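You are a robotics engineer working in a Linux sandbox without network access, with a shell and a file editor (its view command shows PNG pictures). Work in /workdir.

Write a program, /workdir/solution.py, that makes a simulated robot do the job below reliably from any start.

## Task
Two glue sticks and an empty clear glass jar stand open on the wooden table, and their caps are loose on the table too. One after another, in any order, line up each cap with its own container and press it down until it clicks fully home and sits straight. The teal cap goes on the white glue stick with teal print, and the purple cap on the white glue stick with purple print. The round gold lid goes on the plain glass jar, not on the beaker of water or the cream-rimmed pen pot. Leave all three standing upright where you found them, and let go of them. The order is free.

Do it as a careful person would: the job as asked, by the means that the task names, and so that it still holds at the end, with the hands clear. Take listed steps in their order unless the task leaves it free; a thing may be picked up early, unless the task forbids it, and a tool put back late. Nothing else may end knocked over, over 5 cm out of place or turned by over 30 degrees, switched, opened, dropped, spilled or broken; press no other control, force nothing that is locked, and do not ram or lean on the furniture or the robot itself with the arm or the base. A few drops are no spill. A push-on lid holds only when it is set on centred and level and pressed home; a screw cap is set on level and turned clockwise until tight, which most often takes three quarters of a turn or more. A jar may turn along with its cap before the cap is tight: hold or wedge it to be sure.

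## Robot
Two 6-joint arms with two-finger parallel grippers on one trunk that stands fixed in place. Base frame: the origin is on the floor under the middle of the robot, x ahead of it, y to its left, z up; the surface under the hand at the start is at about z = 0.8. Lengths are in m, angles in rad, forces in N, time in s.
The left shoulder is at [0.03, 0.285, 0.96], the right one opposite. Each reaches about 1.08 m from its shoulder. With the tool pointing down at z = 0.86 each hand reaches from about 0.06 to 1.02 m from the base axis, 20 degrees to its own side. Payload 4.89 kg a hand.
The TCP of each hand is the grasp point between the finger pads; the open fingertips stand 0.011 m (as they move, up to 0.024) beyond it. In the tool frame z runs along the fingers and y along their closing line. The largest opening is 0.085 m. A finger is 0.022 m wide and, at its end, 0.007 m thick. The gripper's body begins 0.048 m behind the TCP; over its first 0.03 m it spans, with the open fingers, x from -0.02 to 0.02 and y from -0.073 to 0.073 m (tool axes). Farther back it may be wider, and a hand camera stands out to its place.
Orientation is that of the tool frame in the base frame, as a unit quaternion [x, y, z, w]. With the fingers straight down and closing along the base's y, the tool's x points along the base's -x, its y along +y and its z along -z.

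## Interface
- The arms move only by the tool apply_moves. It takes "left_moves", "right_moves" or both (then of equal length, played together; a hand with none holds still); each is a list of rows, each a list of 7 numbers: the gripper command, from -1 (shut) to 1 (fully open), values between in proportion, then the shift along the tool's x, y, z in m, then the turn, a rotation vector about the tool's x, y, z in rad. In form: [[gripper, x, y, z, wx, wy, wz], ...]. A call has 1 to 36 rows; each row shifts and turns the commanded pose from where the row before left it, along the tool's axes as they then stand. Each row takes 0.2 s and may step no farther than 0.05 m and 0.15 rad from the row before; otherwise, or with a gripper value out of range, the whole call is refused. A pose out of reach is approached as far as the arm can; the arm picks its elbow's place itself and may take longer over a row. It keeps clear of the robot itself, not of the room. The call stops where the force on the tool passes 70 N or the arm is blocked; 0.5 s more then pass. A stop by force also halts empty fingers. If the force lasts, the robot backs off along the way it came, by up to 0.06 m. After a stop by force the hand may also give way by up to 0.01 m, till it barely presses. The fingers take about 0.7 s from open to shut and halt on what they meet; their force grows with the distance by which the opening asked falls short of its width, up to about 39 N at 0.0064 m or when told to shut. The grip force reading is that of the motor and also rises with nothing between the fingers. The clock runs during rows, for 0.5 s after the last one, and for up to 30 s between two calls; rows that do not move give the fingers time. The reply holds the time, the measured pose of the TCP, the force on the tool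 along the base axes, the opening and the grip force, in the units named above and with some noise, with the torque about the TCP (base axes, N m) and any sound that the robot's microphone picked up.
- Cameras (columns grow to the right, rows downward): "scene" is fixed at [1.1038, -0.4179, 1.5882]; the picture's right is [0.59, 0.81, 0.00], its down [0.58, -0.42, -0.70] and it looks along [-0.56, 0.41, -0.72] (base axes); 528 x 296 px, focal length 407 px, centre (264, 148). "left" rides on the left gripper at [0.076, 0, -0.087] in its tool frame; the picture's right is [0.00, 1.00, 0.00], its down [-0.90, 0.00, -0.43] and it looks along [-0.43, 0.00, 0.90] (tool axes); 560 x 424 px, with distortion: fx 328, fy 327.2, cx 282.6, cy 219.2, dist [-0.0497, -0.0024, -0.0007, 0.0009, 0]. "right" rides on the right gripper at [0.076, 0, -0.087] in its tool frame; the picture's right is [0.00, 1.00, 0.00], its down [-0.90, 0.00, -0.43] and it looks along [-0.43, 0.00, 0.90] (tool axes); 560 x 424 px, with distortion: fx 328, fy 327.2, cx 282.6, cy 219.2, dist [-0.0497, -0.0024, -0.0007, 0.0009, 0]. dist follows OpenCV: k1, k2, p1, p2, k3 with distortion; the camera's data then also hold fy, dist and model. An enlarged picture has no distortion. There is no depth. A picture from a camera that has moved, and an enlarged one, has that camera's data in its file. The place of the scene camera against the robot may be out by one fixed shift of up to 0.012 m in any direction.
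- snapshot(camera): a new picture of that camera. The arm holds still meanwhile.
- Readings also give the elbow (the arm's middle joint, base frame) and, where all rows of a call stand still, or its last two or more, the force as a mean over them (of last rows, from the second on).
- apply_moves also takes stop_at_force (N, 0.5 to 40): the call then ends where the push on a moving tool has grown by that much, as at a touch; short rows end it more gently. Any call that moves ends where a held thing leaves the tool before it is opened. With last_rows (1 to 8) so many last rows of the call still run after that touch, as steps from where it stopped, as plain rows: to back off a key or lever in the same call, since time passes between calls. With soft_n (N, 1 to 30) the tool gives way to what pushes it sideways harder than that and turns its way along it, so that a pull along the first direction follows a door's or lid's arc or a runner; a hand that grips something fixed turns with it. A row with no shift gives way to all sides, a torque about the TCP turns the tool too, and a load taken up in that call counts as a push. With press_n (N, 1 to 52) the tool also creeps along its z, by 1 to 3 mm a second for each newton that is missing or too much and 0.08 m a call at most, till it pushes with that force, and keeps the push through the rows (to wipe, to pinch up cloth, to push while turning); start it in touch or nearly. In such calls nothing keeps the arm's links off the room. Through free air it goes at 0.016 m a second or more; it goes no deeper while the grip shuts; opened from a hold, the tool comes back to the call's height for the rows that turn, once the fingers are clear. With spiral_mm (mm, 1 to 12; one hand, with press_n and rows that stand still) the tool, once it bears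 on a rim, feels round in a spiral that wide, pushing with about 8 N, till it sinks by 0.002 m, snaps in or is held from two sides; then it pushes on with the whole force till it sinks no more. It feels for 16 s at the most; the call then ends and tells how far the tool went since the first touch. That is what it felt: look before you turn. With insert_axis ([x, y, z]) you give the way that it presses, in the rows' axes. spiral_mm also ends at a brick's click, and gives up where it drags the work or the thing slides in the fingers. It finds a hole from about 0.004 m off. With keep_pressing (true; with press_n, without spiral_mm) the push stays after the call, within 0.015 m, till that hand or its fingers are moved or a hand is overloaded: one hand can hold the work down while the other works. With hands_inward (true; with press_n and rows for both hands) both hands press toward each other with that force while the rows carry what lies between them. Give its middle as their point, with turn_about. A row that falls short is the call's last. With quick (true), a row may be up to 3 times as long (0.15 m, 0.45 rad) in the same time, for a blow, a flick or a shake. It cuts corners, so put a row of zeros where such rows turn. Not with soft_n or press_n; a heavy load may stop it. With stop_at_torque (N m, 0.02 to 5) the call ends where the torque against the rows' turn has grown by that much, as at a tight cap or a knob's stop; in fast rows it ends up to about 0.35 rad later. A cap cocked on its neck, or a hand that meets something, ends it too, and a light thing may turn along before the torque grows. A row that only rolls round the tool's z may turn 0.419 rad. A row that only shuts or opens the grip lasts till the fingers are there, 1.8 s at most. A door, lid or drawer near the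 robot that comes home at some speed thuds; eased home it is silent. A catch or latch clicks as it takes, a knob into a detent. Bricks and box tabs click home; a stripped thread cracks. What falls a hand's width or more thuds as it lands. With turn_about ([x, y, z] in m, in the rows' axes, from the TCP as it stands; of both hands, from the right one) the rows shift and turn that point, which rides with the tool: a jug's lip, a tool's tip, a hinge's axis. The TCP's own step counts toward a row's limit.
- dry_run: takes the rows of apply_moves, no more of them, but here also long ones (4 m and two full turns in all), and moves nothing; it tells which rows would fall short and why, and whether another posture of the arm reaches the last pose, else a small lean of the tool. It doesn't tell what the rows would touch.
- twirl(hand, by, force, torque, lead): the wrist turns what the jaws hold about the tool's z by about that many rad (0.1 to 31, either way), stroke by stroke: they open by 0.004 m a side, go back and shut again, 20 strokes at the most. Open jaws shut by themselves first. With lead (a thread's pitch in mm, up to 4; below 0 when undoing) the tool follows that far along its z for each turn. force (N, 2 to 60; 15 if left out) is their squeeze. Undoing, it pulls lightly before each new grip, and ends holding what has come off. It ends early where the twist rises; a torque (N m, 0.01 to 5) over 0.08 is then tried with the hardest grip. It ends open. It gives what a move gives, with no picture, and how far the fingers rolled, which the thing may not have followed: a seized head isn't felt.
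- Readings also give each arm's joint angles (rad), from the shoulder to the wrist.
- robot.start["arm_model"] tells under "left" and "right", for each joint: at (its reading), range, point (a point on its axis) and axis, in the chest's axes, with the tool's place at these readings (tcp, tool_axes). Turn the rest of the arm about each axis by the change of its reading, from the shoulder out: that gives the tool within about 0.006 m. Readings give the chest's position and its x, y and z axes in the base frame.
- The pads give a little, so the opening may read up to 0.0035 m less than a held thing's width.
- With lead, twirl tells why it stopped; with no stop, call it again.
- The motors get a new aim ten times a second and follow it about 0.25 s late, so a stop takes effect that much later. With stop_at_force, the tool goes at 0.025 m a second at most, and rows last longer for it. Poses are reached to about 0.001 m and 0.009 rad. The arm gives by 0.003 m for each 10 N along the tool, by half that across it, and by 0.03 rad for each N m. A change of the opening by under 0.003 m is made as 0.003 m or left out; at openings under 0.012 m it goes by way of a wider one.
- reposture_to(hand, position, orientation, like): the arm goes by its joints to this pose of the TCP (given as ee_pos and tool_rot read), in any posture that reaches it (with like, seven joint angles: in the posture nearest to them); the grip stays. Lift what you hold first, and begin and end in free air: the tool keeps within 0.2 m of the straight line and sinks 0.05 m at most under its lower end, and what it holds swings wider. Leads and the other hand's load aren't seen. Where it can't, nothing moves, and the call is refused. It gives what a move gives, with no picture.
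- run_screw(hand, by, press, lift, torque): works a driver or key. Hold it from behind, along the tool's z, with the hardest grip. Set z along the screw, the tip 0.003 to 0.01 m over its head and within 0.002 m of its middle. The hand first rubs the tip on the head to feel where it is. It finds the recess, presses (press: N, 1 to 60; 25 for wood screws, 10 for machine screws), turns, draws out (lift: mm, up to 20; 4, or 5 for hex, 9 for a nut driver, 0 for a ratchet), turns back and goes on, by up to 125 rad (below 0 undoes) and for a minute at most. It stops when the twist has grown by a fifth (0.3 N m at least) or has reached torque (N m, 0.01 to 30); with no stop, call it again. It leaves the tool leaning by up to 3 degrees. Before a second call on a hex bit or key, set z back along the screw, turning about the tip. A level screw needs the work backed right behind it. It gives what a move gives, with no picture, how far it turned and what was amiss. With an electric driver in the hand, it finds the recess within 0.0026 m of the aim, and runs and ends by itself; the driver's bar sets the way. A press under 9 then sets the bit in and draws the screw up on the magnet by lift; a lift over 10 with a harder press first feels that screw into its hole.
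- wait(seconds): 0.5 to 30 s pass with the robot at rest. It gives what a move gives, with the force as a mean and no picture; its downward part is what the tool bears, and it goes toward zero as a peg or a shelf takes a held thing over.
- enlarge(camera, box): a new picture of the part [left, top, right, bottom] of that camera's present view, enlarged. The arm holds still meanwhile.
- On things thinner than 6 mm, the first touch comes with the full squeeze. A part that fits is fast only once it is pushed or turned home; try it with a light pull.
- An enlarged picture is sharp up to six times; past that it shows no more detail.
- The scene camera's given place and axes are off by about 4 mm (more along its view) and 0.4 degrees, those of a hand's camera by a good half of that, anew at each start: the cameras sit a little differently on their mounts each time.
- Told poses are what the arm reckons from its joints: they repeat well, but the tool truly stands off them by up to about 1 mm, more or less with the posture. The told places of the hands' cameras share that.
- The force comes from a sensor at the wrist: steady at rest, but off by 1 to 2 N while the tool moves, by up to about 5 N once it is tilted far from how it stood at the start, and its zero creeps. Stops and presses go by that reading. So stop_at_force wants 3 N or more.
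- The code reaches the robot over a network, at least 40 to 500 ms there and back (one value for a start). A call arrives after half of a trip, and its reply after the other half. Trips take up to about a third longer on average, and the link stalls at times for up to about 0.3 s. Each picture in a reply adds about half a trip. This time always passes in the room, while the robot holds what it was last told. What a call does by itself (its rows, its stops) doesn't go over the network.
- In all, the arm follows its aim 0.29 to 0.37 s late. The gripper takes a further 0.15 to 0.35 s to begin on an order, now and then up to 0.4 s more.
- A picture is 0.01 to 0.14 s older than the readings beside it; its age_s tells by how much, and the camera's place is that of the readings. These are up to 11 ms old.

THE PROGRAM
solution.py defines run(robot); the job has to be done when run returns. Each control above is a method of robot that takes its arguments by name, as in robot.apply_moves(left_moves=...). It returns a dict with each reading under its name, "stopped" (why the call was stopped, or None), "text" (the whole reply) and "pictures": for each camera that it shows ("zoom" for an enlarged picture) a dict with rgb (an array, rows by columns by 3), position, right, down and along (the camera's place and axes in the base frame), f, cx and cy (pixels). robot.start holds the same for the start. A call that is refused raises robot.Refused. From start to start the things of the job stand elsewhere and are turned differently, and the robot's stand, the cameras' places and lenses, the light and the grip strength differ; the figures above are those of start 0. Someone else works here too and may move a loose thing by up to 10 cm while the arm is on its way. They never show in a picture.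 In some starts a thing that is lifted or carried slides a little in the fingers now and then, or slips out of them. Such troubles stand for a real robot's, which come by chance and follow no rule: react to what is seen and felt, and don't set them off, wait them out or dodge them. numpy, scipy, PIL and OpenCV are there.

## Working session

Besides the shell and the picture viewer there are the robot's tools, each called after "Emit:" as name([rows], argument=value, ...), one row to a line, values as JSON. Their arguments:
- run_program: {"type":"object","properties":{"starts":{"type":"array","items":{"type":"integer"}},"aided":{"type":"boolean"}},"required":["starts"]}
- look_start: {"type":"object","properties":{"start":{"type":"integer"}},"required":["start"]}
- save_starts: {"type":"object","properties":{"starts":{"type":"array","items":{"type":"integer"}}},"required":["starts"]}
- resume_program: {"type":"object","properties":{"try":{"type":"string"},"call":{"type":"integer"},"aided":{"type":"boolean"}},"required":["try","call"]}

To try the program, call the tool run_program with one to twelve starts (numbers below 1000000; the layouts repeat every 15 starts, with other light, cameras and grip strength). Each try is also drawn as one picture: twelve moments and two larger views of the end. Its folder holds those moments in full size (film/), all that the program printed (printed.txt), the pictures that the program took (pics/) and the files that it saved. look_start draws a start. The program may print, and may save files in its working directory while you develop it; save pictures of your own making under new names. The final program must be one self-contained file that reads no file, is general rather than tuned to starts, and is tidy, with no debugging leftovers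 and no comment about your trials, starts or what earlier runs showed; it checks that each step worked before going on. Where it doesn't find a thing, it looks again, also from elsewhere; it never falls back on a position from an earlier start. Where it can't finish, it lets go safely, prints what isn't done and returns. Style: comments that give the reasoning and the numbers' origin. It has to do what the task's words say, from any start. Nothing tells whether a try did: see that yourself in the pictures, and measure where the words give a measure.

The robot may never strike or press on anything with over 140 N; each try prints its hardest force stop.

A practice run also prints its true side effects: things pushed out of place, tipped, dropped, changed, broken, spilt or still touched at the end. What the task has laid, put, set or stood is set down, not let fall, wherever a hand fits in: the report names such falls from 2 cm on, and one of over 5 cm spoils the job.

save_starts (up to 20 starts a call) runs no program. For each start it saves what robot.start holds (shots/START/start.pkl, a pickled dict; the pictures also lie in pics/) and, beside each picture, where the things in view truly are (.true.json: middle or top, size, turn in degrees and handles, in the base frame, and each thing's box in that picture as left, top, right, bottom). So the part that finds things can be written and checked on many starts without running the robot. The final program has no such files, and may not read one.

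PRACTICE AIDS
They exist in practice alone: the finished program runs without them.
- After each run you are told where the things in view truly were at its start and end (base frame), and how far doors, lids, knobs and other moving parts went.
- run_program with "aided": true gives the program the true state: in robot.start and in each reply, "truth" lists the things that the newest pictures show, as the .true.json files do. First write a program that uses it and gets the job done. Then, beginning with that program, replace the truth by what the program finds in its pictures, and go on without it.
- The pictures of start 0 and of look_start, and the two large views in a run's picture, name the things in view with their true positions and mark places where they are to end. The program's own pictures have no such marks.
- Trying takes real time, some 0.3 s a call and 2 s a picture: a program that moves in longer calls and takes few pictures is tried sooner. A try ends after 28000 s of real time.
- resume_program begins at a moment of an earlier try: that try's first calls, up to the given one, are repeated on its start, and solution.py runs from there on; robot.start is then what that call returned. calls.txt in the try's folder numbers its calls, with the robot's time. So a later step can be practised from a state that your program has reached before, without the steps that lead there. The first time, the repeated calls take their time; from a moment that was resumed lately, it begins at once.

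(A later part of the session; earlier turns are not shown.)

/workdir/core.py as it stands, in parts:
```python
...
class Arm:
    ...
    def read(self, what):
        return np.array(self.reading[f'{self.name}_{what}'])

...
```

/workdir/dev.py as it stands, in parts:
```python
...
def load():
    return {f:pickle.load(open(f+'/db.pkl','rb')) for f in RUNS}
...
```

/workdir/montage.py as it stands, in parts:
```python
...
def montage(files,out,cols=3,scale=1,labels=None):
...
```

View /workdir/v/a.png

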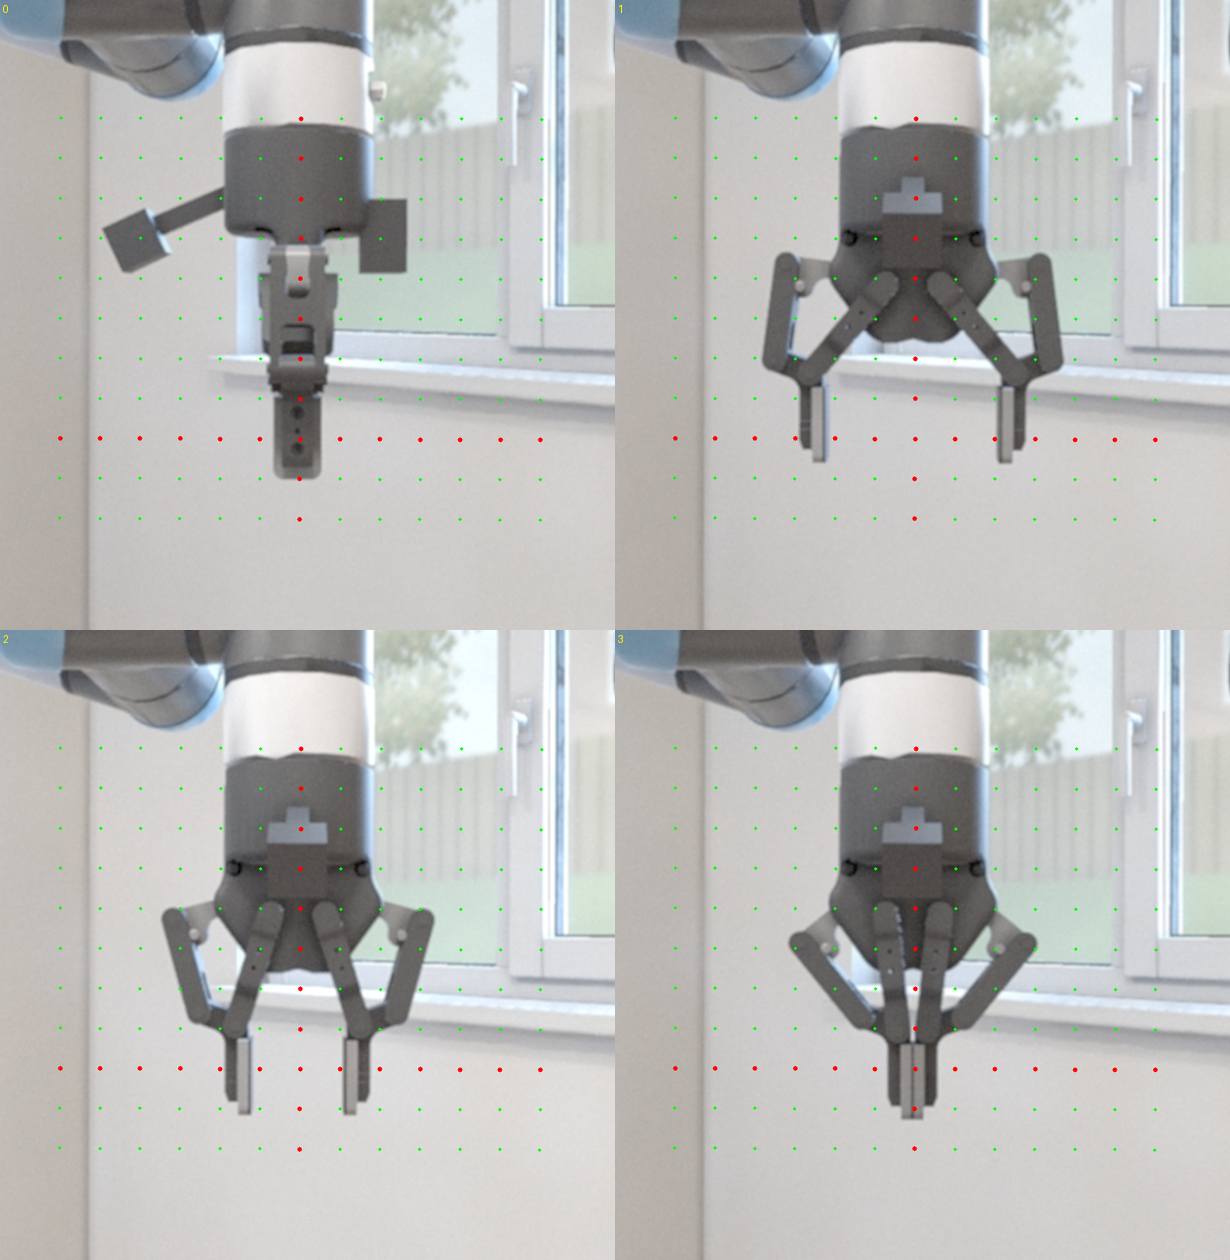

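```bash
cd /workdir && ls && cat core.py && cat vis.py
```

```text
core.py
dev.py
e1.py
e2.py
e3.py
e4.py
e5.py
g1.py
g2.py
g3.py
g4.py
g5.py
lib0.py
montage.py
pics
runs
shots
solution.py
start0
tab.py
v
vis.py
import pickle
import cv2
import numpy as np
from scipy.spatial.transform import Rotation

UP = np.array([0.0, 0.0, 1.0])
CAMERA_AT = np.array([0.076, 0.0, -0.087])
CAMERA_ALONG = np.array([-0.430, 0.0, 0.903])


def turn(vector):
    return cv2.Rodrigues(np.asarray(vector, float))[0]


def unit(v):
    return v / np.linalg.norm(v, axis=-1, keepdims=True)


class Pose:
    def __init__(self, p, yaw, lean=0.0):
        self.p, self.yaw, self.lean = np.array(p, float), yaw, lean
        self.R = turn([0, 0, yaw]) @ turn([0, -lean, 0]) @ np.diag([-1.0, 1.0, -1.0])

    def shifted(self, d):
        return Pose(self.p + d, self.yaw, self.lean)

    def toward(self, other, s):
        return Pose(self.p + s * (other.p - self.p), self.yaw + s * (other.yaw - self.yaw),
                    self.lean + s * (other.lean - self.lean))


def view_pose(target, distance, yaw, lean):
    R = Pose(target, yaw, lean).R
    return Pose(target - R @ (CAMERA_AT + distance * CAMERA_ALONG), yaw, lean)


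class Arm:
    def __init__(self, robot, name):
        self.robot, self.name = robot, name
        self.reading = start = robot.start
        self.model = {k: np.array(v, float) for k, v in start['arm_model'][name].items()}
        self.chest = np.array(start['chest position'])
        self.base = self.chest + self.model['point'][0]
        self.opening = 0.085
        R = Rotation.from_quat(self.read('tool_rot')).as_matrix()
        self.aim = Pose(self.read('ee_pos'), np.arctan2(-R[0, 1], R[1, 1]), np.arcsin(-R[2, 0]))
        self.home = self.aim

    def read(self, what):
        return np.array(self.reading[f'{self.name}_{what}'])

    def bearing(self, p):
        return np.arctan2(p[1] - self.base[1], p[0] - self.base[0])

    def reaches(self, pose):
        m = self.model
        q = m['at'].copy()
        for _ in range(25):
            R, t, axes, points = np.eye(3), np.zeros(3), [], []
            for axis, point, angle in zip(m['axis'], m['point'], q - m['at']):
                axes.append(R @ axis)
                points.append(R @ point + t)
                R = R @ turn(axis * angle)
                t = points[-1] - R @ point
            tcp = R @ m['tcp'] + t
            spin = cv2.Rodrigues(pose.R @ (R @ m['tool_axes'].T).T)[0].ravel()
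            error = np.r_[pose.p - self.chest - tcp, 0.3 * spin]
            if np.linalg.norm(error) < 5e-4:
                return True
            J = np.c_[np.cross(axes, tcp - np.array(points)), 0.3 * np.array(axes)].T
            step = J.T @ np.linalg.solve(J @ J.T + 1e-5 * np.eye(6), error)
            q += step / max(1.0, np.abs(step).max() / 0.5)
            q = np.clip(q, m['range'][:, 0] + 0.25 * (m['range'][:, 1] > 0), m['range'][:, 1] - 0.25 * (m['range'][:, 1] > 0))
        return False

    def send(self, rows, **options):
        self.reading = self.robot.apply_moves(**{self.name + '_moves': rows}, **options)
        if self.reading.get('heard'): print('HEARD', self.reading['heard'])
        return self.reading['stopped']

    def move(self, goal, step=0.04, **options):
        start = self.aim
        swing = abs(goal.yaw - start.yaw) + abs(goal.lean - start.lean)
        n = int(max(1, np.ceil(np.linalg.norm(goal.p - start.p) / step), np.ceil(swing / 0.14)))
        way = [start.toward(goal, i / n) for i in range(n + 1)]
        rows = [[self.opening / 0.0425 - 1, *(a.R.T @ (b.p - a.p)).tolist(), *cv2.Rodrigues(a.R.T @ b.R)[0].ravel().tolist()]
                for a, b in zip(way, way[1:])]
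        self.aim = goal
        for i in range(0, n, 36):
            if self.send(rows[i:i + 36], **options):
                self.aim = Pose(self.read('ee_pos'), goal.yaw, goal.lean)
                return False
        if np.linalg.norm(self.read('ee_pos') - goal.p) > .003: print('SHORT', self.name, goal.p.round(3), (self.read('ee_pos') - goal.p).round(4))
        return True

    def fingers(self, opening):
        self.opening = opening
        self.send([[opening / 0.0425 - 1, 0, 0, 0, 0, 0, 0]])

    def travel(self, goal, z=0.99):
        for pose in (self.aim.shifted(UP * max(0, z - self.aim.p[2])), goal.shifted(UP * max(0, z - goal.p[2])), goal):
            if np.linalg.norm(pose.p - self.aim.p) > 1e-4: self.move(pose)


class Picture:
    def __init__(self, data):
        self.rgb, self.f = data['rgb'], data['f']
        self.centre = np.array([data['cx'], data['cy']]) - 0.5
        self.eye = np.array(data['position'], float)
        self.axes = np.array([data['right'], data['down'], data['along']], float)
        if 'dist' in data:
            K = np.array([[self.f, 0, self.centre[0]], [0, data['fy'], self.centre[1]], [0, 0, 1]])
            K2 = K.copy(); K2[1, 1] = self.f
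            self.rgb = cv2.undistort(self.rgb, K, np.array(data['dist'], float), None, K2)

    def project(self, points):
        c = (points - self.eye) @ self.axes.T
        return self.centre + self.f * c[..., :2] / np.maximum(c[..., 2:], 1e-3)

    def at_height(self, pixels, z):
        d = (np.asarray(pixels, float) - self.centre) / self.f @ self.axes[:2] + self.axes[2]
        return self.eye + d * (z - self.eye[2]) / d[..., 2:]
from scipy.optimize import least_squares


def outline(shape, foot, axis, eye):
    """shape rows: (kind, z, r, extra, count). Returns points, tangents, fillets, feature index"""
    foot = np.asarray(foot, float)[..., None, :]
    across = eye - foot
    across = across - (across @ axis)[..., None] * axis
    away = np.linalg.norm(across, axis=-1)
    u = across / away[..., None]
    v = np.cross(axis, u)
    P, T, F, K = [], [], [], []
    for k, (kind, z, r, extra, count) in enumerate(shape):
        graze = np.arccos(np.minimum(r / away, 1.0))
        s = (np.arange(count) + 0.5) / count * 2 - 1
        if kind == 'side':
            phi = graze * np.sign(s)
            h = z + (extra - z) * np.abs(s)
        else:
            phi = {'near': graze * s, 'far': np.pi + (np.pi - graze) * s, 'all': np.pi * s + 0 * graze}[kind]
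            h = np.full(count, z)
        c, sn = np.cos(phi)[..., None], np.sin(phi)[..., None]
        P.append(foot + h[:, None] * axis + r * (c * u + sn * v))
        T.append(np.sign(sn) * axis if kind == 'side' else (c * v - sn * u))
        F.append(np.full(count, 0 if kind == 'side' else extra)); K.append(np.full(count, k))
    return np.concatenate(P, -2), np.concatenate(T, -2), np.concatenate(F), np.concatenate(K)


def contour(pic, shape, foot, axis=UP):
    P, T, F, K = outline(shape, foot, axis, pic.eye)
    px = pic.project(P)
    t = unit(pic.project(P + 1e-4 * T) - px + 1e-12)
    n = np.stack([-t[..., 1], t[..., 0]], -1)
    scale = pic.f / np.maximum((P - pic.eye) @ pic.axes[2], 1e-3)
    return px + n * (F * scale)[..., None], n, scale, K


def sample(image, px):
    px = px.astype(np.float32)
    return cv2.remap(image, px.reshape(-1, px.shape[-2], 2), None, cv2.INTER_LINEAR).reshape(*px.shape[:-1], -1)


def logim(pic):
    if not hasattr(pic, 'log'):
        pic.log = cv2.GaussianBlur(np.log(pic.rgb.astype(np.float32) + 25), (0, 0), 0.8)
    return pic.log


def edges(pic, px, n, reach):
    steps = np.arange(-reach - 1, reach + 1.01, 0.5)
    t = np.stack([n[:, 1], -n[:, 0]], -1)
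    line = px[:, None] + steps[:, None] * n[:, None]
    prof = sum(sample(logim(pic), line + k * t[:, None]) for k in (-3, -1.5, 0, 1.5, 3)) / 5
    slope = np.linalg.norm(prof[:, 2:] - prof[:, :-2], axis=-1)
    steps = steps[1:-1]
    peak = (slope[:, 1:-1] >= slope[:, :-2]) & (slope[:, 1:-1] > slope[:, 2:])
    i = np.argmax(peak * slope[:, 1:-1] * np.exp(-(steps[1:-1] / reach) ** 2), 1) + 1
    a, b, c = (slope[np.arange(len(i)), i + k] for k in (-1, 0, 1))
    shift = steps[i] + 0.25 * (a - c) / np.minimum(a - 2 * b + c, -1e-6)
    h, w = pic.rgb.shape[:2]
    ok = peak.any(1) & (px > reach + 4).all(1) & (px < np.array([w, h]) - reach - 5).all(1)
    return shift, b * ok


def field(pic, sigma=1.0):
    if not hasattr(pic, 'fields'): pic.fields = {}
    if sigma not in pic.fields:
        L = logim(pic)
        gx, gy = cv2.Sobel(L, -1, 1, 0) / 8, cv2.Sobel(L, -1, 0, 1) / 8
        J = cv2.GaussianBlur(np.stack([(gx * gx - gy * gy).sum(-1), 2 * (gx * gy).sum(-1), (gx * gx + gy * gy).sum(-1)], -1), (0, 0), 0.7)
        z = J[..., :2] / (J[..., 2:] + 3 * np.median(J[..., 2]))
        pic.fields[sigma] = cv2.GaussianBlur(z, (0, 0), sigma) - cv2.GaussianBlur(z, (0, 0), 3 * sigma + 5)
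    return pic.fields[sigma]


def match(pic, shape, feet, axis=UP, sigma=1.0):
    px, n, _, _ = contour(pic, shape, feet, axis)
    z = sample(field(pic, sigma), px)
    return (z[..., 0] * (n[..., 0] ** 2 - n[..., 1] ** 2) + z[..., 1] * 2 * n[..., 0] * n[..., 1]).mean(-1)
```

```bash
cd /workdir && cat dev.py && cat g4.py && cat montage.py
```

```text
import glob,sys
exec(open('/workdir/core.py').read()); exec(open('/workdir/vis.py').read())
from montage import montage
RUNS=['runs/010_start12']+sorted(glob.glob('runs/011*'))
def load():
    return {f:pickle.load(open(f+'/db.pkl','rb')) for f in RUNS}
def mm(rows): return [(k,z/1000,r/1000,e/1000,c) for k,z,r,e,c in rows]
SH={'glue stick':mm([('near',0,12.5,0,12),('side',1,12.5,61,40),('near',12,12.5,0,14),('near',15,12.5,0,14),('near',59,12.5,0,18),('near',62,10.5,0,18),('side',63,10.5,82,16),('far',87.5,9.25,0,20)]),
'glue stick cap':mm([('near',0,12.5,0,30),('side',1,12.5,33,30),('far',34,11.5,1,36)]),
'lid':mm([('near',10.5,42.5,0,40),('side',11,42.5,22,10),('far',22.5,40,2.5,60)]),
'button jar':mm([('near',0,42.5,0,30),('side',3,42.5,103,50),('all',104,42.5,0,60),('all',104,39.5,0,60)])}
def draw(pic,shape,foot,axis=UP,im=None,col=(255,0,0),k=2):
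    if im is None: im=cv2.resize(pic.rgb,None,fx=k,fy=k,interpolation=cv2.INTER_CUBIC)
    px,n,_,_=contour(pic,shape,foot,axis)
    for p in px:
        if abs(p).max()<5000: cv2.circle(im,tuple(int(v) for v in ((p+.5)*k-.5)*16),16,col,-1,cv2.LINE_AA,4)
    return im
def coarse(pic,shape,foot,span=.005,step=.0005):
    g=np.arange(-span,span+1e-6,step); G=np.stack([*np.meshgrid(g,g),np.zeros((len(g),len(g)))],-1).reshape(-1,3)+foot
    s=match(pic,shape,G,sigma=1.5); return G[s.argmax()],s.max()
exec(open('dev.py').read())
import time
from scipy.ndimage import maximum_filter
D=load()
def ramp(x,a,b): return np.clip((x-a)/(b-a),0,1)
def tints(pic):
    if not hasattr(pic,'t'):
        L=logim(pic); c=np.stack([2*L[...,1]-L[...,0]-L[...,2],L[...,2]-L[...,0],L.mean(-1)],-1); c-=np.median(c[::4,::4].reshape(-1,3),0); g,b,l=c[...,0],c[...,1],c[...,2]
        pic.t={'purple':ramp(-g,.08,.4)*ramp(b,0,.2),'teal':ramp(g,.08,.35)*ramp(b,.2,.45),'gold':ramp(g,.07,.17)*ramp(-b,-.3,-.12),'white':ramp(b,0,.25)*ramp(l,-.3,.1)}
    return pic.t
def mask(pic,d):
    m=np.ones(pic.rgb.shape[:2],np.float32)
    if 'dist' in d:
        for poly in([(0,424),(0,345),(90,330),(150,262),(185,262),(180,330),(140,424)],[(560,424),(560,345),(475,330),(415,262),(385,262),(388,330),(425,424)]): cv2.fillPoly(m,[np.array(poly)],0)
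    return m
JAR=mm([('near',3.9,42.3,0,14),('side',8,42.3,101,24),('all',104.2,42.3,0,24)])
def ring(r,z,n=8): a=np.arange(n)*2*np.pi/n; return np.c_[r*np.cos(a),r*np.sin(a),np.full(n,z)]
def ev(pic,name,F):
    t=tints(pic); at=lambda m,P: sample(m,pic.project(P))[...,0]
    if name=='jar': return match(pic,JAR,F,sigma=SIG)*5
    if name=='lid': return at(t['gold'],F[:,None]+np.r_[ring(.032,.02),ring(.012,.02,3)]).mean(1)-at(t['gold'],F[:,None]+ring(.066,.014)).mean(1)
    col=name.split()[0]
    if 'cap' in name:
        disc=ring(1,0)[:,:2]@pic.axes[:2]; C=F[:,None]+UP*.016
        return at(t[col],C+.008*disc).mean(1)-1.5*at(t[col],C+.034*disc).mean(1)
    u=unit((pic.eye-F)*[1,1,0])[:,None]; v=np.cross(UP,u); F=F[:,None]; z=lambda *a:np.array(a)[:,None]*UP
    w=at(t['white'],F+z(.01,.03,.045,.075,.085)+u*.008).mean(1)
    o=np.minimum(at(t['white'],F+z(.01,.035,.06,.08)+v*.02).mean(1),at(t['white'],F+z(.01,.035,.06,.08)-v*.02).mean(1))
    a=np.array([-.9,-.45,0,.45,.9])[:,None]; band=at(cv2.dilate(t[col],np.ones((3,3))),F+z(.0605)+.0115*(u*np.cos(a)+v*np.sin(a))).mean(1)
    solid=at(t[col],F+z(.035,.045,.08,.085)+u*.008).mean(1)
    return np.clip(w-.5*o-solid,0,1)*(.25+1.5*np.minimum(band,.5))
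SIG=float(sys.argv[1]); tags=sys.argv[2].split(',')
gx,gy=np.arange(.25,1.1,.004),np.arange(-.6,.45,.004); G=np.stack([*np.meshgrid(gx,gy,indexing='ij'),np.full((len(gx),len(gy)),.8)],-1)
for f,(DB,T) in D.items():
    pics=[(Picture(d),d) for d in DB if d['tag'] in tags]; out=f[-7:]; t0=time.time()
    for name,tn in(('jar','button jar'),('lid','lid'),('purple cap','glue stick cap'),('teal cap','glue stick cap'),('purple stick','glue stick'),('teal stick','glue stick')):
        S=np.zeros(G.shape[:2]);W=S.copy()
        for pic,d in pics:
            m=mask(pic,d); r,h={'jar':(.04,.1),'lid':(.03,.02)}.get(name,(.012,.088 if 'stick' in name else .03))
            w=sample(m,pic.project(G.reshape(-1,1,3)[:,:]+np.r_[ring(r,0,3),ring(r,h,3)]).reshape(-1,len(gy)*6,2)).reshape(*G.shape[:2],6).mean(-1)
            k=w>.8; F=G[k]; ww=np.minimum(1,pic.f/np.linalg.norm(F-pic.eye,axis=1)/900)
            if len(F): S[k]+=ww*np.concatenate([ev(pic,name,F[i:i+8000]) for i in range(0,len(F),8000)]); W[k]+=ww
        S/=W+.7; pk=np.argwhere((S==maximum_filter(S,13))&(S>0)); pk=sorted(pk,key=lambda p:-S[tuple(p)])[:2]
        e=[min(np.linalg.norm(G[tuple(p)][:2]-t['centre'][:2]) for t in T if t['name']==tn)*1000 for p in pk]
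        out+=f' |{name[:1]+name[-3:]} '+' '.join(f'{S[tuple(p)]:.2f}({x:.0f})' for p,x in zip(pk,e))
    print(out,round(time.time()-t0,1))
import sys,numpy as np
from PIL import Image,ImageDraw
def montage(files,out,cols=3,scale=1,labels=None):
    ims=[(Image.open(f).convert('RGB') if isinstance(f,str) else Image.fromarray(f)) for f in files]
    ims=[i.resize((int(i.width*scale),int(i.height*scale)),Image.LANCZOS) for i in ims]
    w=max(i.width for i in ims);h=max(i.height for i in ims)
    M=Image.new('RGB',(w*cols,h*((len(ims)+cols-1)//cols)))
    for k,i in enumerate(ims):
        M.paste(i,(k%cols*w,k//cols*h))
        ImageDraw.Draw(M).text((k%cols*w+3,k//cols*h+3),str(labels[k] if labels else (files[k][-32:] if isinstance(files[k],str) else k)),fill=(255,255,0))
    M.save(out)
if __name__=='__main__':
    montage(sys.argv[4:],sys.argv[1],int(sys.argv[2]),float(sys.argv[3]))
```

```bash
cd /workdir && cat g2.py && sed -n '95,200p' solution.py && ls runs && cat e4.py | head -80
```

```text
exec(open('dev.py').read())
import copy
D=load()
SH={'glue stick':mm([('near',0,12.25,0,12),('side',1,12.25,13,8),('side',21,12.25,58,30),('near',16.5,12.3,0,14),('near',19.5,12.3,0,14),('near',59,12.3,0,18),('near',61.5,10.3,0,18),('side',63,10.3,81,16),('far',86.5,9.1,0,20)]),
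'glue stick cap':mm([('near',0,12.5,0,30),('side',1,12.5,33,30),('far',33.7,11.5,1,36)]),
'lid':mm([('near',10.5,42.5,0,40),('side',11,42.5,22,10),('far',22.5,40,2.5,60)]),
'button jar':mm([('near',3,42.5,0,30),('side',8,42.5,101,50),('all',103,42.5,0,60),('all',103,39.5,0,60)])}
free=[(n,i,j) for n,sh in SH.items() for i,s in enumerate(sh) for j in(1,2) if not(s[0]=='side' and j==1)]
def mk(n,g):
    sh=[list(s) for s in SH[n]]
    for (m,i,j),x in zip(free,g):
        if m==n: sh[i][j]+=x/1000
    return sh
V=[];cams={};objs={}
for f,(DB,T) in D.items():
    for d in DB:
        if d['tag']=='close':
            pic=Picture(d); P=np.r_[d['P'][:2],.8]; foot,s=coarse(pic,SH[d['name']],P)
            V.append(dict(pic=pic,n=d['name'],P=P,c=cams.setdefault((f,d['arm']),len(cams)),o=objs.setdefault((f,d['arm'],tuple(P)),len(objs)),start=foot,R=Pose(P,d['yaw'],d['lean']).R,lean=d['lean']))
G=len(free);NC=len(cams)*6;NO=len(objs)*2; N=G+NC+NO+3*len(V); x=np.zeros(N)
def idx(v,i): return np.r_[[k for k,fr in enumerate(free) if fr[0]==v['n']],G+6*v['c']+np.arange(6),G+NC+2*v['o']+np.arange(2),G+NC+NO+3*i+np.arange(3)].astype(int)
def con(v,i,x):
    c=x[G+6*v['c']:][:6]; p=copy.copy(v['pic']); p.eye=p.eye+v['R']@c[:3]/1000+x[G+NC+NO+3*i:][:3]/1000; p.axes=p.axes@turn(v['R']@c[3:]/1000).T
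    return contour(p,mk(v['n'],x[:G]),v['P']+np.r_[x[G+NC+2*v['o']:][:2],0]/1000)
prior=np.r_[np.full(G,2.),np.tile([2,2,2,4,4,4],len(cams)),np.full(NO,.6),np.full(3*len(V),.3)]
for it,reach in enumerate((5,5,4,3,3,3,3,3)):
    H=np.diag(1/prior**2); b=-x/prior**2; RS={}
    for i,v in enumerate(V):
        px,n,sc,K=contour(v['pic'],SH[v['n']],v['start']) if it==0 else con(v,i,x)
        sh,w=edges(v['pic'],px,n,reach); q=px+sh[:,None]*n
        r=lambda x:((con(v,i,x)[0]-q)*n).sum(1)
        r0=r(x); I=idx(v,i); J=np.stack([(r(x+.01*(np.arange(N)==k))-r0)/.01 for k in I],1)
        W=np.minimum(w/.03,1)/(1+(sh/(reach/4))**2)/1.**2
        H[np.ix_(I,I)]+=J.T@(J*W[:,None]); b[I]-=J.T@(W*r0)
        for k in set(K): RS.setdefault((v['n'],k),[]).extend(sh[K==k])
    x+=np.linalg.solve(H,b)
for n in SH:
    for k,s in enumerate(mk(n,x[:G])): print(n,s[0],np.round(np.array(s[1:4])*1000,2),'mad',np.median(np.abs(RS[n,k])).round(2))
C=x[G:G+NC].reshape(-1,6); print('cam sd',C.std(0).round(2),'mean',C.mean(0).round(2)); print('obj',x[G+NC:G+NC+NO].std().round(2),'view',x[G+NC+NO:].reshape(-1,3).std(0).round(2))

    def fingers(self, opening):
        self.opening = opening
        self.send([[opening / 0.0425 - 1, 0, 0, 0, 0, 0, 0]])

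    def travel(self, goal, z=0.99):
        for pose in (self.aim.shifted(UP * max(0, z - self.aim.p[2])), goal.shifted(UP * max(0, z - goal.p[2])), goal):
            if np.linalg.norm(pose.p - self.aim.p) > 1e-4: self.move(pose)


class Picture:
    def __init__(self, data):
        self.rgb, self.f = data['rgb'], data['f']
        self.centre = np.array([data['cx'], data['cy']]) - 0.5
        self.eye = np.array(data['position'], float)
        self.axes = np.array([data['right'], data['down'], data['along']], float)
        if 'dist' in data:
            K = np.array([[self.f, 0, self.centre[0]], [0, data['fy'], self.centre[1]], [0, 0, 1]])
            K2 = K.copy(); K2[1, 1] = self.f
            self.rgb = cv2.undistort(self.rgb, K, np.array(data['dist'], float), None, K2)

    def project(self, points):
        c = (points - self.eye) @ self.axes.T
        return self.centre + self.f * c[..., :2] / np.maximum(c[..., 2:], 1e-3)

    def at_height(self, pixels, z):
        d = (np.asarray(pixels, float) - self.centre) / self.f @ self.axes[:2] + self.axes[2]
        return self.eye + d * (z - self.eye[2]) / d[..., 2:]
def run(robot):
    L,R=Arm(robot,'left'),Arm(robot,'right'); out=[]
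    R.move(Pose([.5,-.12,1.12],np.pi/2,1.12))
    for yaw,w in((0,.085),(np.pi/2,.085),(np.pi/2,.045),(np.pi/2,.0),(-np.pi/2,.025)):
        L.opening=w; L.move(Pose([.5,.25,1.02],yaw,0)); L.fingers(w)
        r=robot.enlarge(camera='right',box=[140,110,420,320]); out.append((r['pictures']['zoom'],L.aim.p,L.aim.R,w)); print(list(r)[:6])
    pickle.dump(out,open('h.pkl','wb'))
002_start1
003_start0
004_start0
005_start0
006_start0
007_start0
008_start0
009_start0
009_start1
009_start10
009_start11
009_start2
009_start3
009_start4
009_start5
009_start6
009_start7
009_start8
009_start9
010_start12
011_start1
011_start13
011_start3
011_start5
011_start7
011_start9
012_start0
def run(robot):
    A={h:Arm(robot,h) for h in('left','right')}; T={}; DB=[]
    def note(r):
        for t in r.get('truth',[]):
            if 'size' in t: T[t['name'],tuple(t['centre'])]=t
    def keep(tag,r,cam,arm=None,**k):
        note(r); d=dict(r['pictures'][cam]); d['tag']=tag; d.update(k); d['truth']=r.get('truth')
        if arm: d.update(arm=arm.name,tcp=arm.read('ee_pos'),yaw=arm.aim.yaw,lean=arm.aim.lean,opening=arm.opening)
        DB.append(d); return d
    def zoom(arm,Q,half,tag,**k):
        R=arm.aim.R; c=(np.array(Q)-arm.read('ee_pos'))@R-CAMERA_AT; c=np.array([c[1],c@[-.903,0,-.43],c@CAMERA_ALONG])
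        u=np.array([282.6,219.2])+328*c[:2]/c[2]; w=np.array([4/3,1])*max(35,328*half/c[2]); w=np.minimum(w,[279,209]); u=np.clip(u,w,[560,424]-w)
        keep(tag,robot.enlarge(camera=arm.name,box=[int(x) for x in(*(u-w),*(u+w))]),'zoom',arm,**k)
    for c in('scene','left','right'): keep('start_'+c,robot.start,c)
    for h,pts in(('right',[(.35,-.35),(.45,-.12),(.62,-.28)]),('left',[(.55,0.),(.69,-.06),(.75,.17)])):
        a=A[h]
        for x,y in pts:
            g=Pose([x,y,1.1],0,0)
            if not a.reaches(g): print('no reach',h,x,y); continue
            a.travel(g); keep('survey',robot.snapshot(camera=h),h,a)
        a.travel(Pose([.4,.5 if h=='left' else -.5,1.15],0,0))
    keep('scene',robot.snapshot(camera='scene'),'scene')
    for i in range(2):
        for j in range(2): keep('tile',robot.enlarge(camera='scene',box=[i*228,j*128,i*228+300,j*128+168]),'zoom')

    todo=[t for t in T.values() if t['name'] in('glue stick','glue stick cap','lid','button jar')]
    if not any(t['name']=='lid' for t in todo):
        c=max((t for t in todo if t['name']=='glue stick cap'),key=lambda t:t['centre'][0]); todo.append(dict(name='lid',centre=list(np.array(c['centre'])+[.269,.184,0]),size=[.085,.085,.025]))
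    for h in('right','left'):
        a=A[h]
        for t in sorted(todo,key=lambda t:t['centre'][0]):
            P=np.array(t['centre']); big=t['size'][0]>.05
            if (h=='left')!=(big or P[1]>-.03): continue
            for k,(dy,lean,dist) in enumerate(((-.7,0,.27),(.7,.1,.23))):
                for l in(lean,lean+.15,lean+.3,lean+.45):
                    g=view_pose(P,dist,a.bearing(P)+dy,l)
                    if a.reaches(g) and a.reaches(g.shifted(UP*max(0,.99-g.p[2]))): break
                else: print('no view',t); continue
                a.travel(g)
                if k==0: keep('near',robot.snapshot(camera=h),h,a,name=t['name'],P=P)
                zoom(a,P,.085 if t['name']=='button jar' else .06 if big else .05 if t['name']=='glue stick' else .035,'close',name=t['name'],P=P)
        a.travel(Pose([.4,.5 if h=='left' else -.5,1.15],0,0))
    pickle.dump((DB,list(T.values())),open('db.pkl','wb'))
```

```bash
cd /workdir && cat > t1.py <<'EOF'
exec(open('dev.py').read())
D=load()
DB,T=D['runs/011_start3']
for i,d in enumerate(DB): print(i,d['tag'],d.get('arm'),d.get('name'),d.get('yaw'),d.get('lean'),d['rgb'].shape,round(d['f']))
print(T)
sel=[d['rgb'] for d in DB if d['tag'] in('survey',)]
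montage(sel,'v/a.png',3,0.9)
EOF
python3 t1.py | cut -c1-900
```

```text
0 start_scene None None None None (296, 528, 3) 288
1 start_left None None None None (424, 560, 3) 328
2 start_right None None None None (424, 560, 3) 328
3 survey right None 0 0 (424, 560, 3) 328
4 survey right None 0 0 (424, 560, 3) 328
5 survey right None 0 0 (424, 560, 3) 328
6 survey left None 0 0 (424, 560, 3) 328
7 survey left None 0 0 (424, 560, 3) 328
8 survey left None 0 0 (424, 560, 3) 328
9 scene None None None None (296, 528, 3) 288
10 tile None None None None (296, 528, 3) 507
11 tile None None None None (296, 528, 3) 507
12 tile None None None None (296, 528, 3) 507
13 tile None None None None (296, 528, 3) 507
14 near right glue stick cap -0.06820613555816735 0 (424, 560, 3) 328
15 close right glue stick cap -0.06820613555816735 0 (420, 560, 3) 1612
16 close right glue stick cap 1.3317938644418326 0.1 (420, 560, 3) 1376
17 near right glue stick -0.34903436009301564 0 (424, 560, 3) 328
18 close right glue stick -0.34903436009301564 0 (420, 560, 3) 1129
19 close right glue stick 1.0509656399069842 0.1 (420, 560, 3) 960
20 near left glue stick cap -1.2551648180396437 0 (424, 560, 3) 328
21 close left glue stick cap -1.2551648180396437 0 (420, 560, 3) 1612
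22 close left glue stick cap 0.14483518196035627 0.1 (420, 560, 3) 1366
23 near left button jar -1.072033718306553 0 (424, 560, 3) 328
24 close left button jar -1.072033718306553 0 (420, 560, 3) 657
25 close left button jar 0.327966281693447 0.1 (420, 560, 3) 555
26 near left glue stick -1.1600635733737334 0 (424, 560, 3) 328
27 close left glue stick -1.1600635733737334 0 (420, 560, 3) 1120
28 close left glue stick 0.23993642662626652 0.1 (420, 560, 3) 954
29 near left lid -0.9125596656286519 0 (424, 560, 3) 328
30 close left lid -0.9125596656286519 0 (420, 560, 3) 935
31 close left lid 0.4874403343713481 0.1 (420, 560, 3) 796
[{'name': 'glue stick', 'centre': [0.865, 0.021, 0.844], 'size': [0.025, 0.025, 0.088], 'yaw': 144.0, 'tilt': 0, 'foot_top_z': [0.8, 0.887]}, {'name': 'glue stick', 'centre': [0.612, -0.218, 0.844], 'size': [0.025, 0.025, 0.088], 'yaw': 107.0, 'tilt': 0, 'foot_top_z': [0.8, 0.887]}, {'name': 'button jar', 'centre': [0.744, 0.153, 0.852], 'size': [0.085, 0.085, 0.104], 'yaw': -6.0, 'tilt': 0, 'foot_top_z': [0.8, 0.904]}, {'name': 'glue stick cap', 'centre': [0.537, -0.071, 0.817], 'size': [0.025, 0.025, 0.035], 'yaw': -135.0, 'tilt': 0, 'foot_top_z': [0.8, 0.835]}, {'name': 'filling cup', 'centre': [0.548, -0.456, 0.847], 'size': [0.075, 0.071, 0.095], 'yaw': 45.0, 'tilt': 0, 'foot_top_z': [0.8, 0.895]}, {'name': 'wooden clapper', 'centre': [0.679, -0.417, 0.821], 'size': [0.24, 0.064, 0.042], 'yaw': -42.0, 'tilt': 0, 'foot_top_z': [0.8, 0.842]}, {'name': 'glue stick cap', 'centre': [0.65
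```

View /workdir/v/a.png

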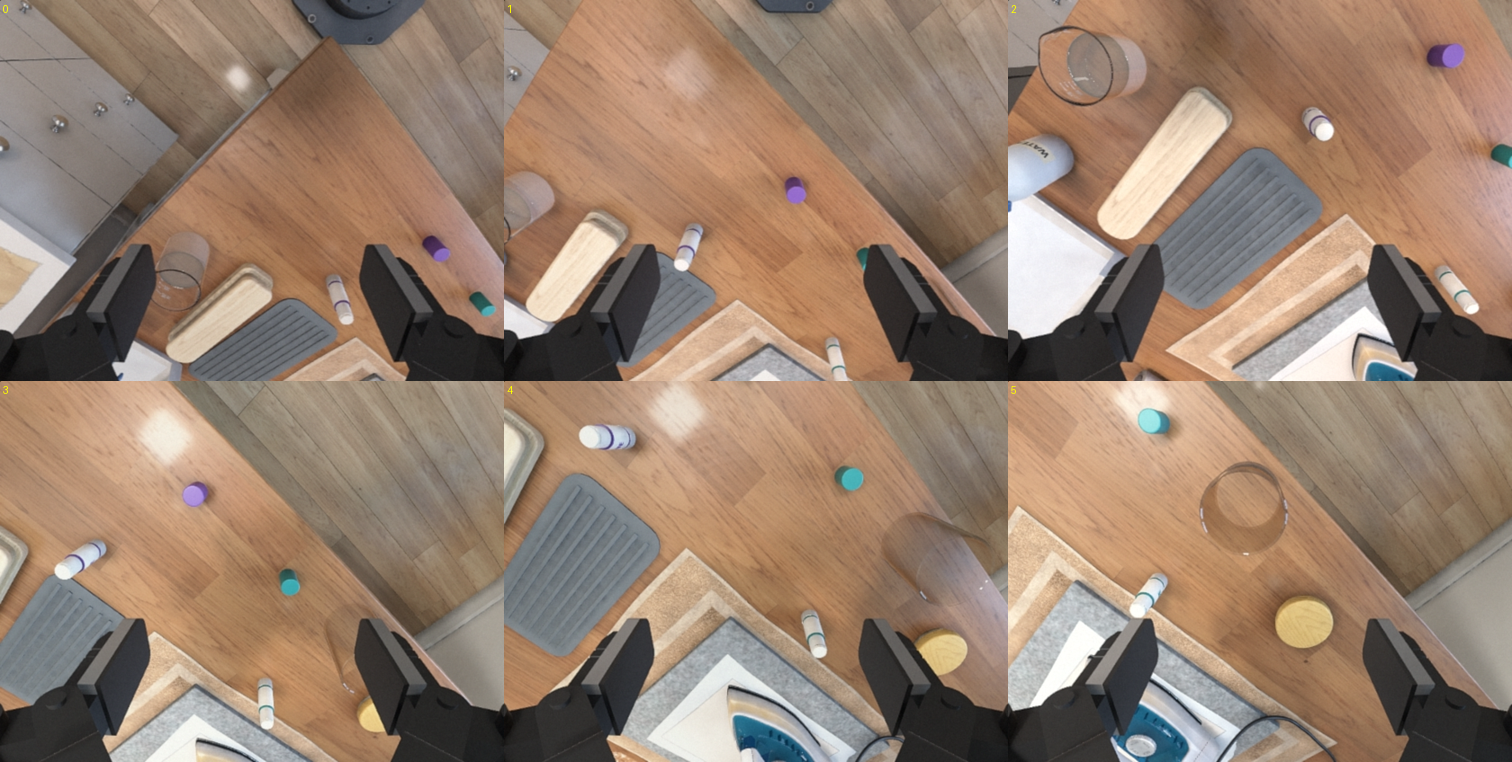

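```bash
cd /workdir && cat > t1.py <<'EOF'
exec(open('dev.py').read())
D=load()
DB,T=D['runs/011_start3']
sel=[DB[i]['rgb'] for i in (15,18,24,27,30,25)]
montage(sel,'v/b.png',3,0.9)
EOF
python3 t1.py
```

```text
(no output)
```

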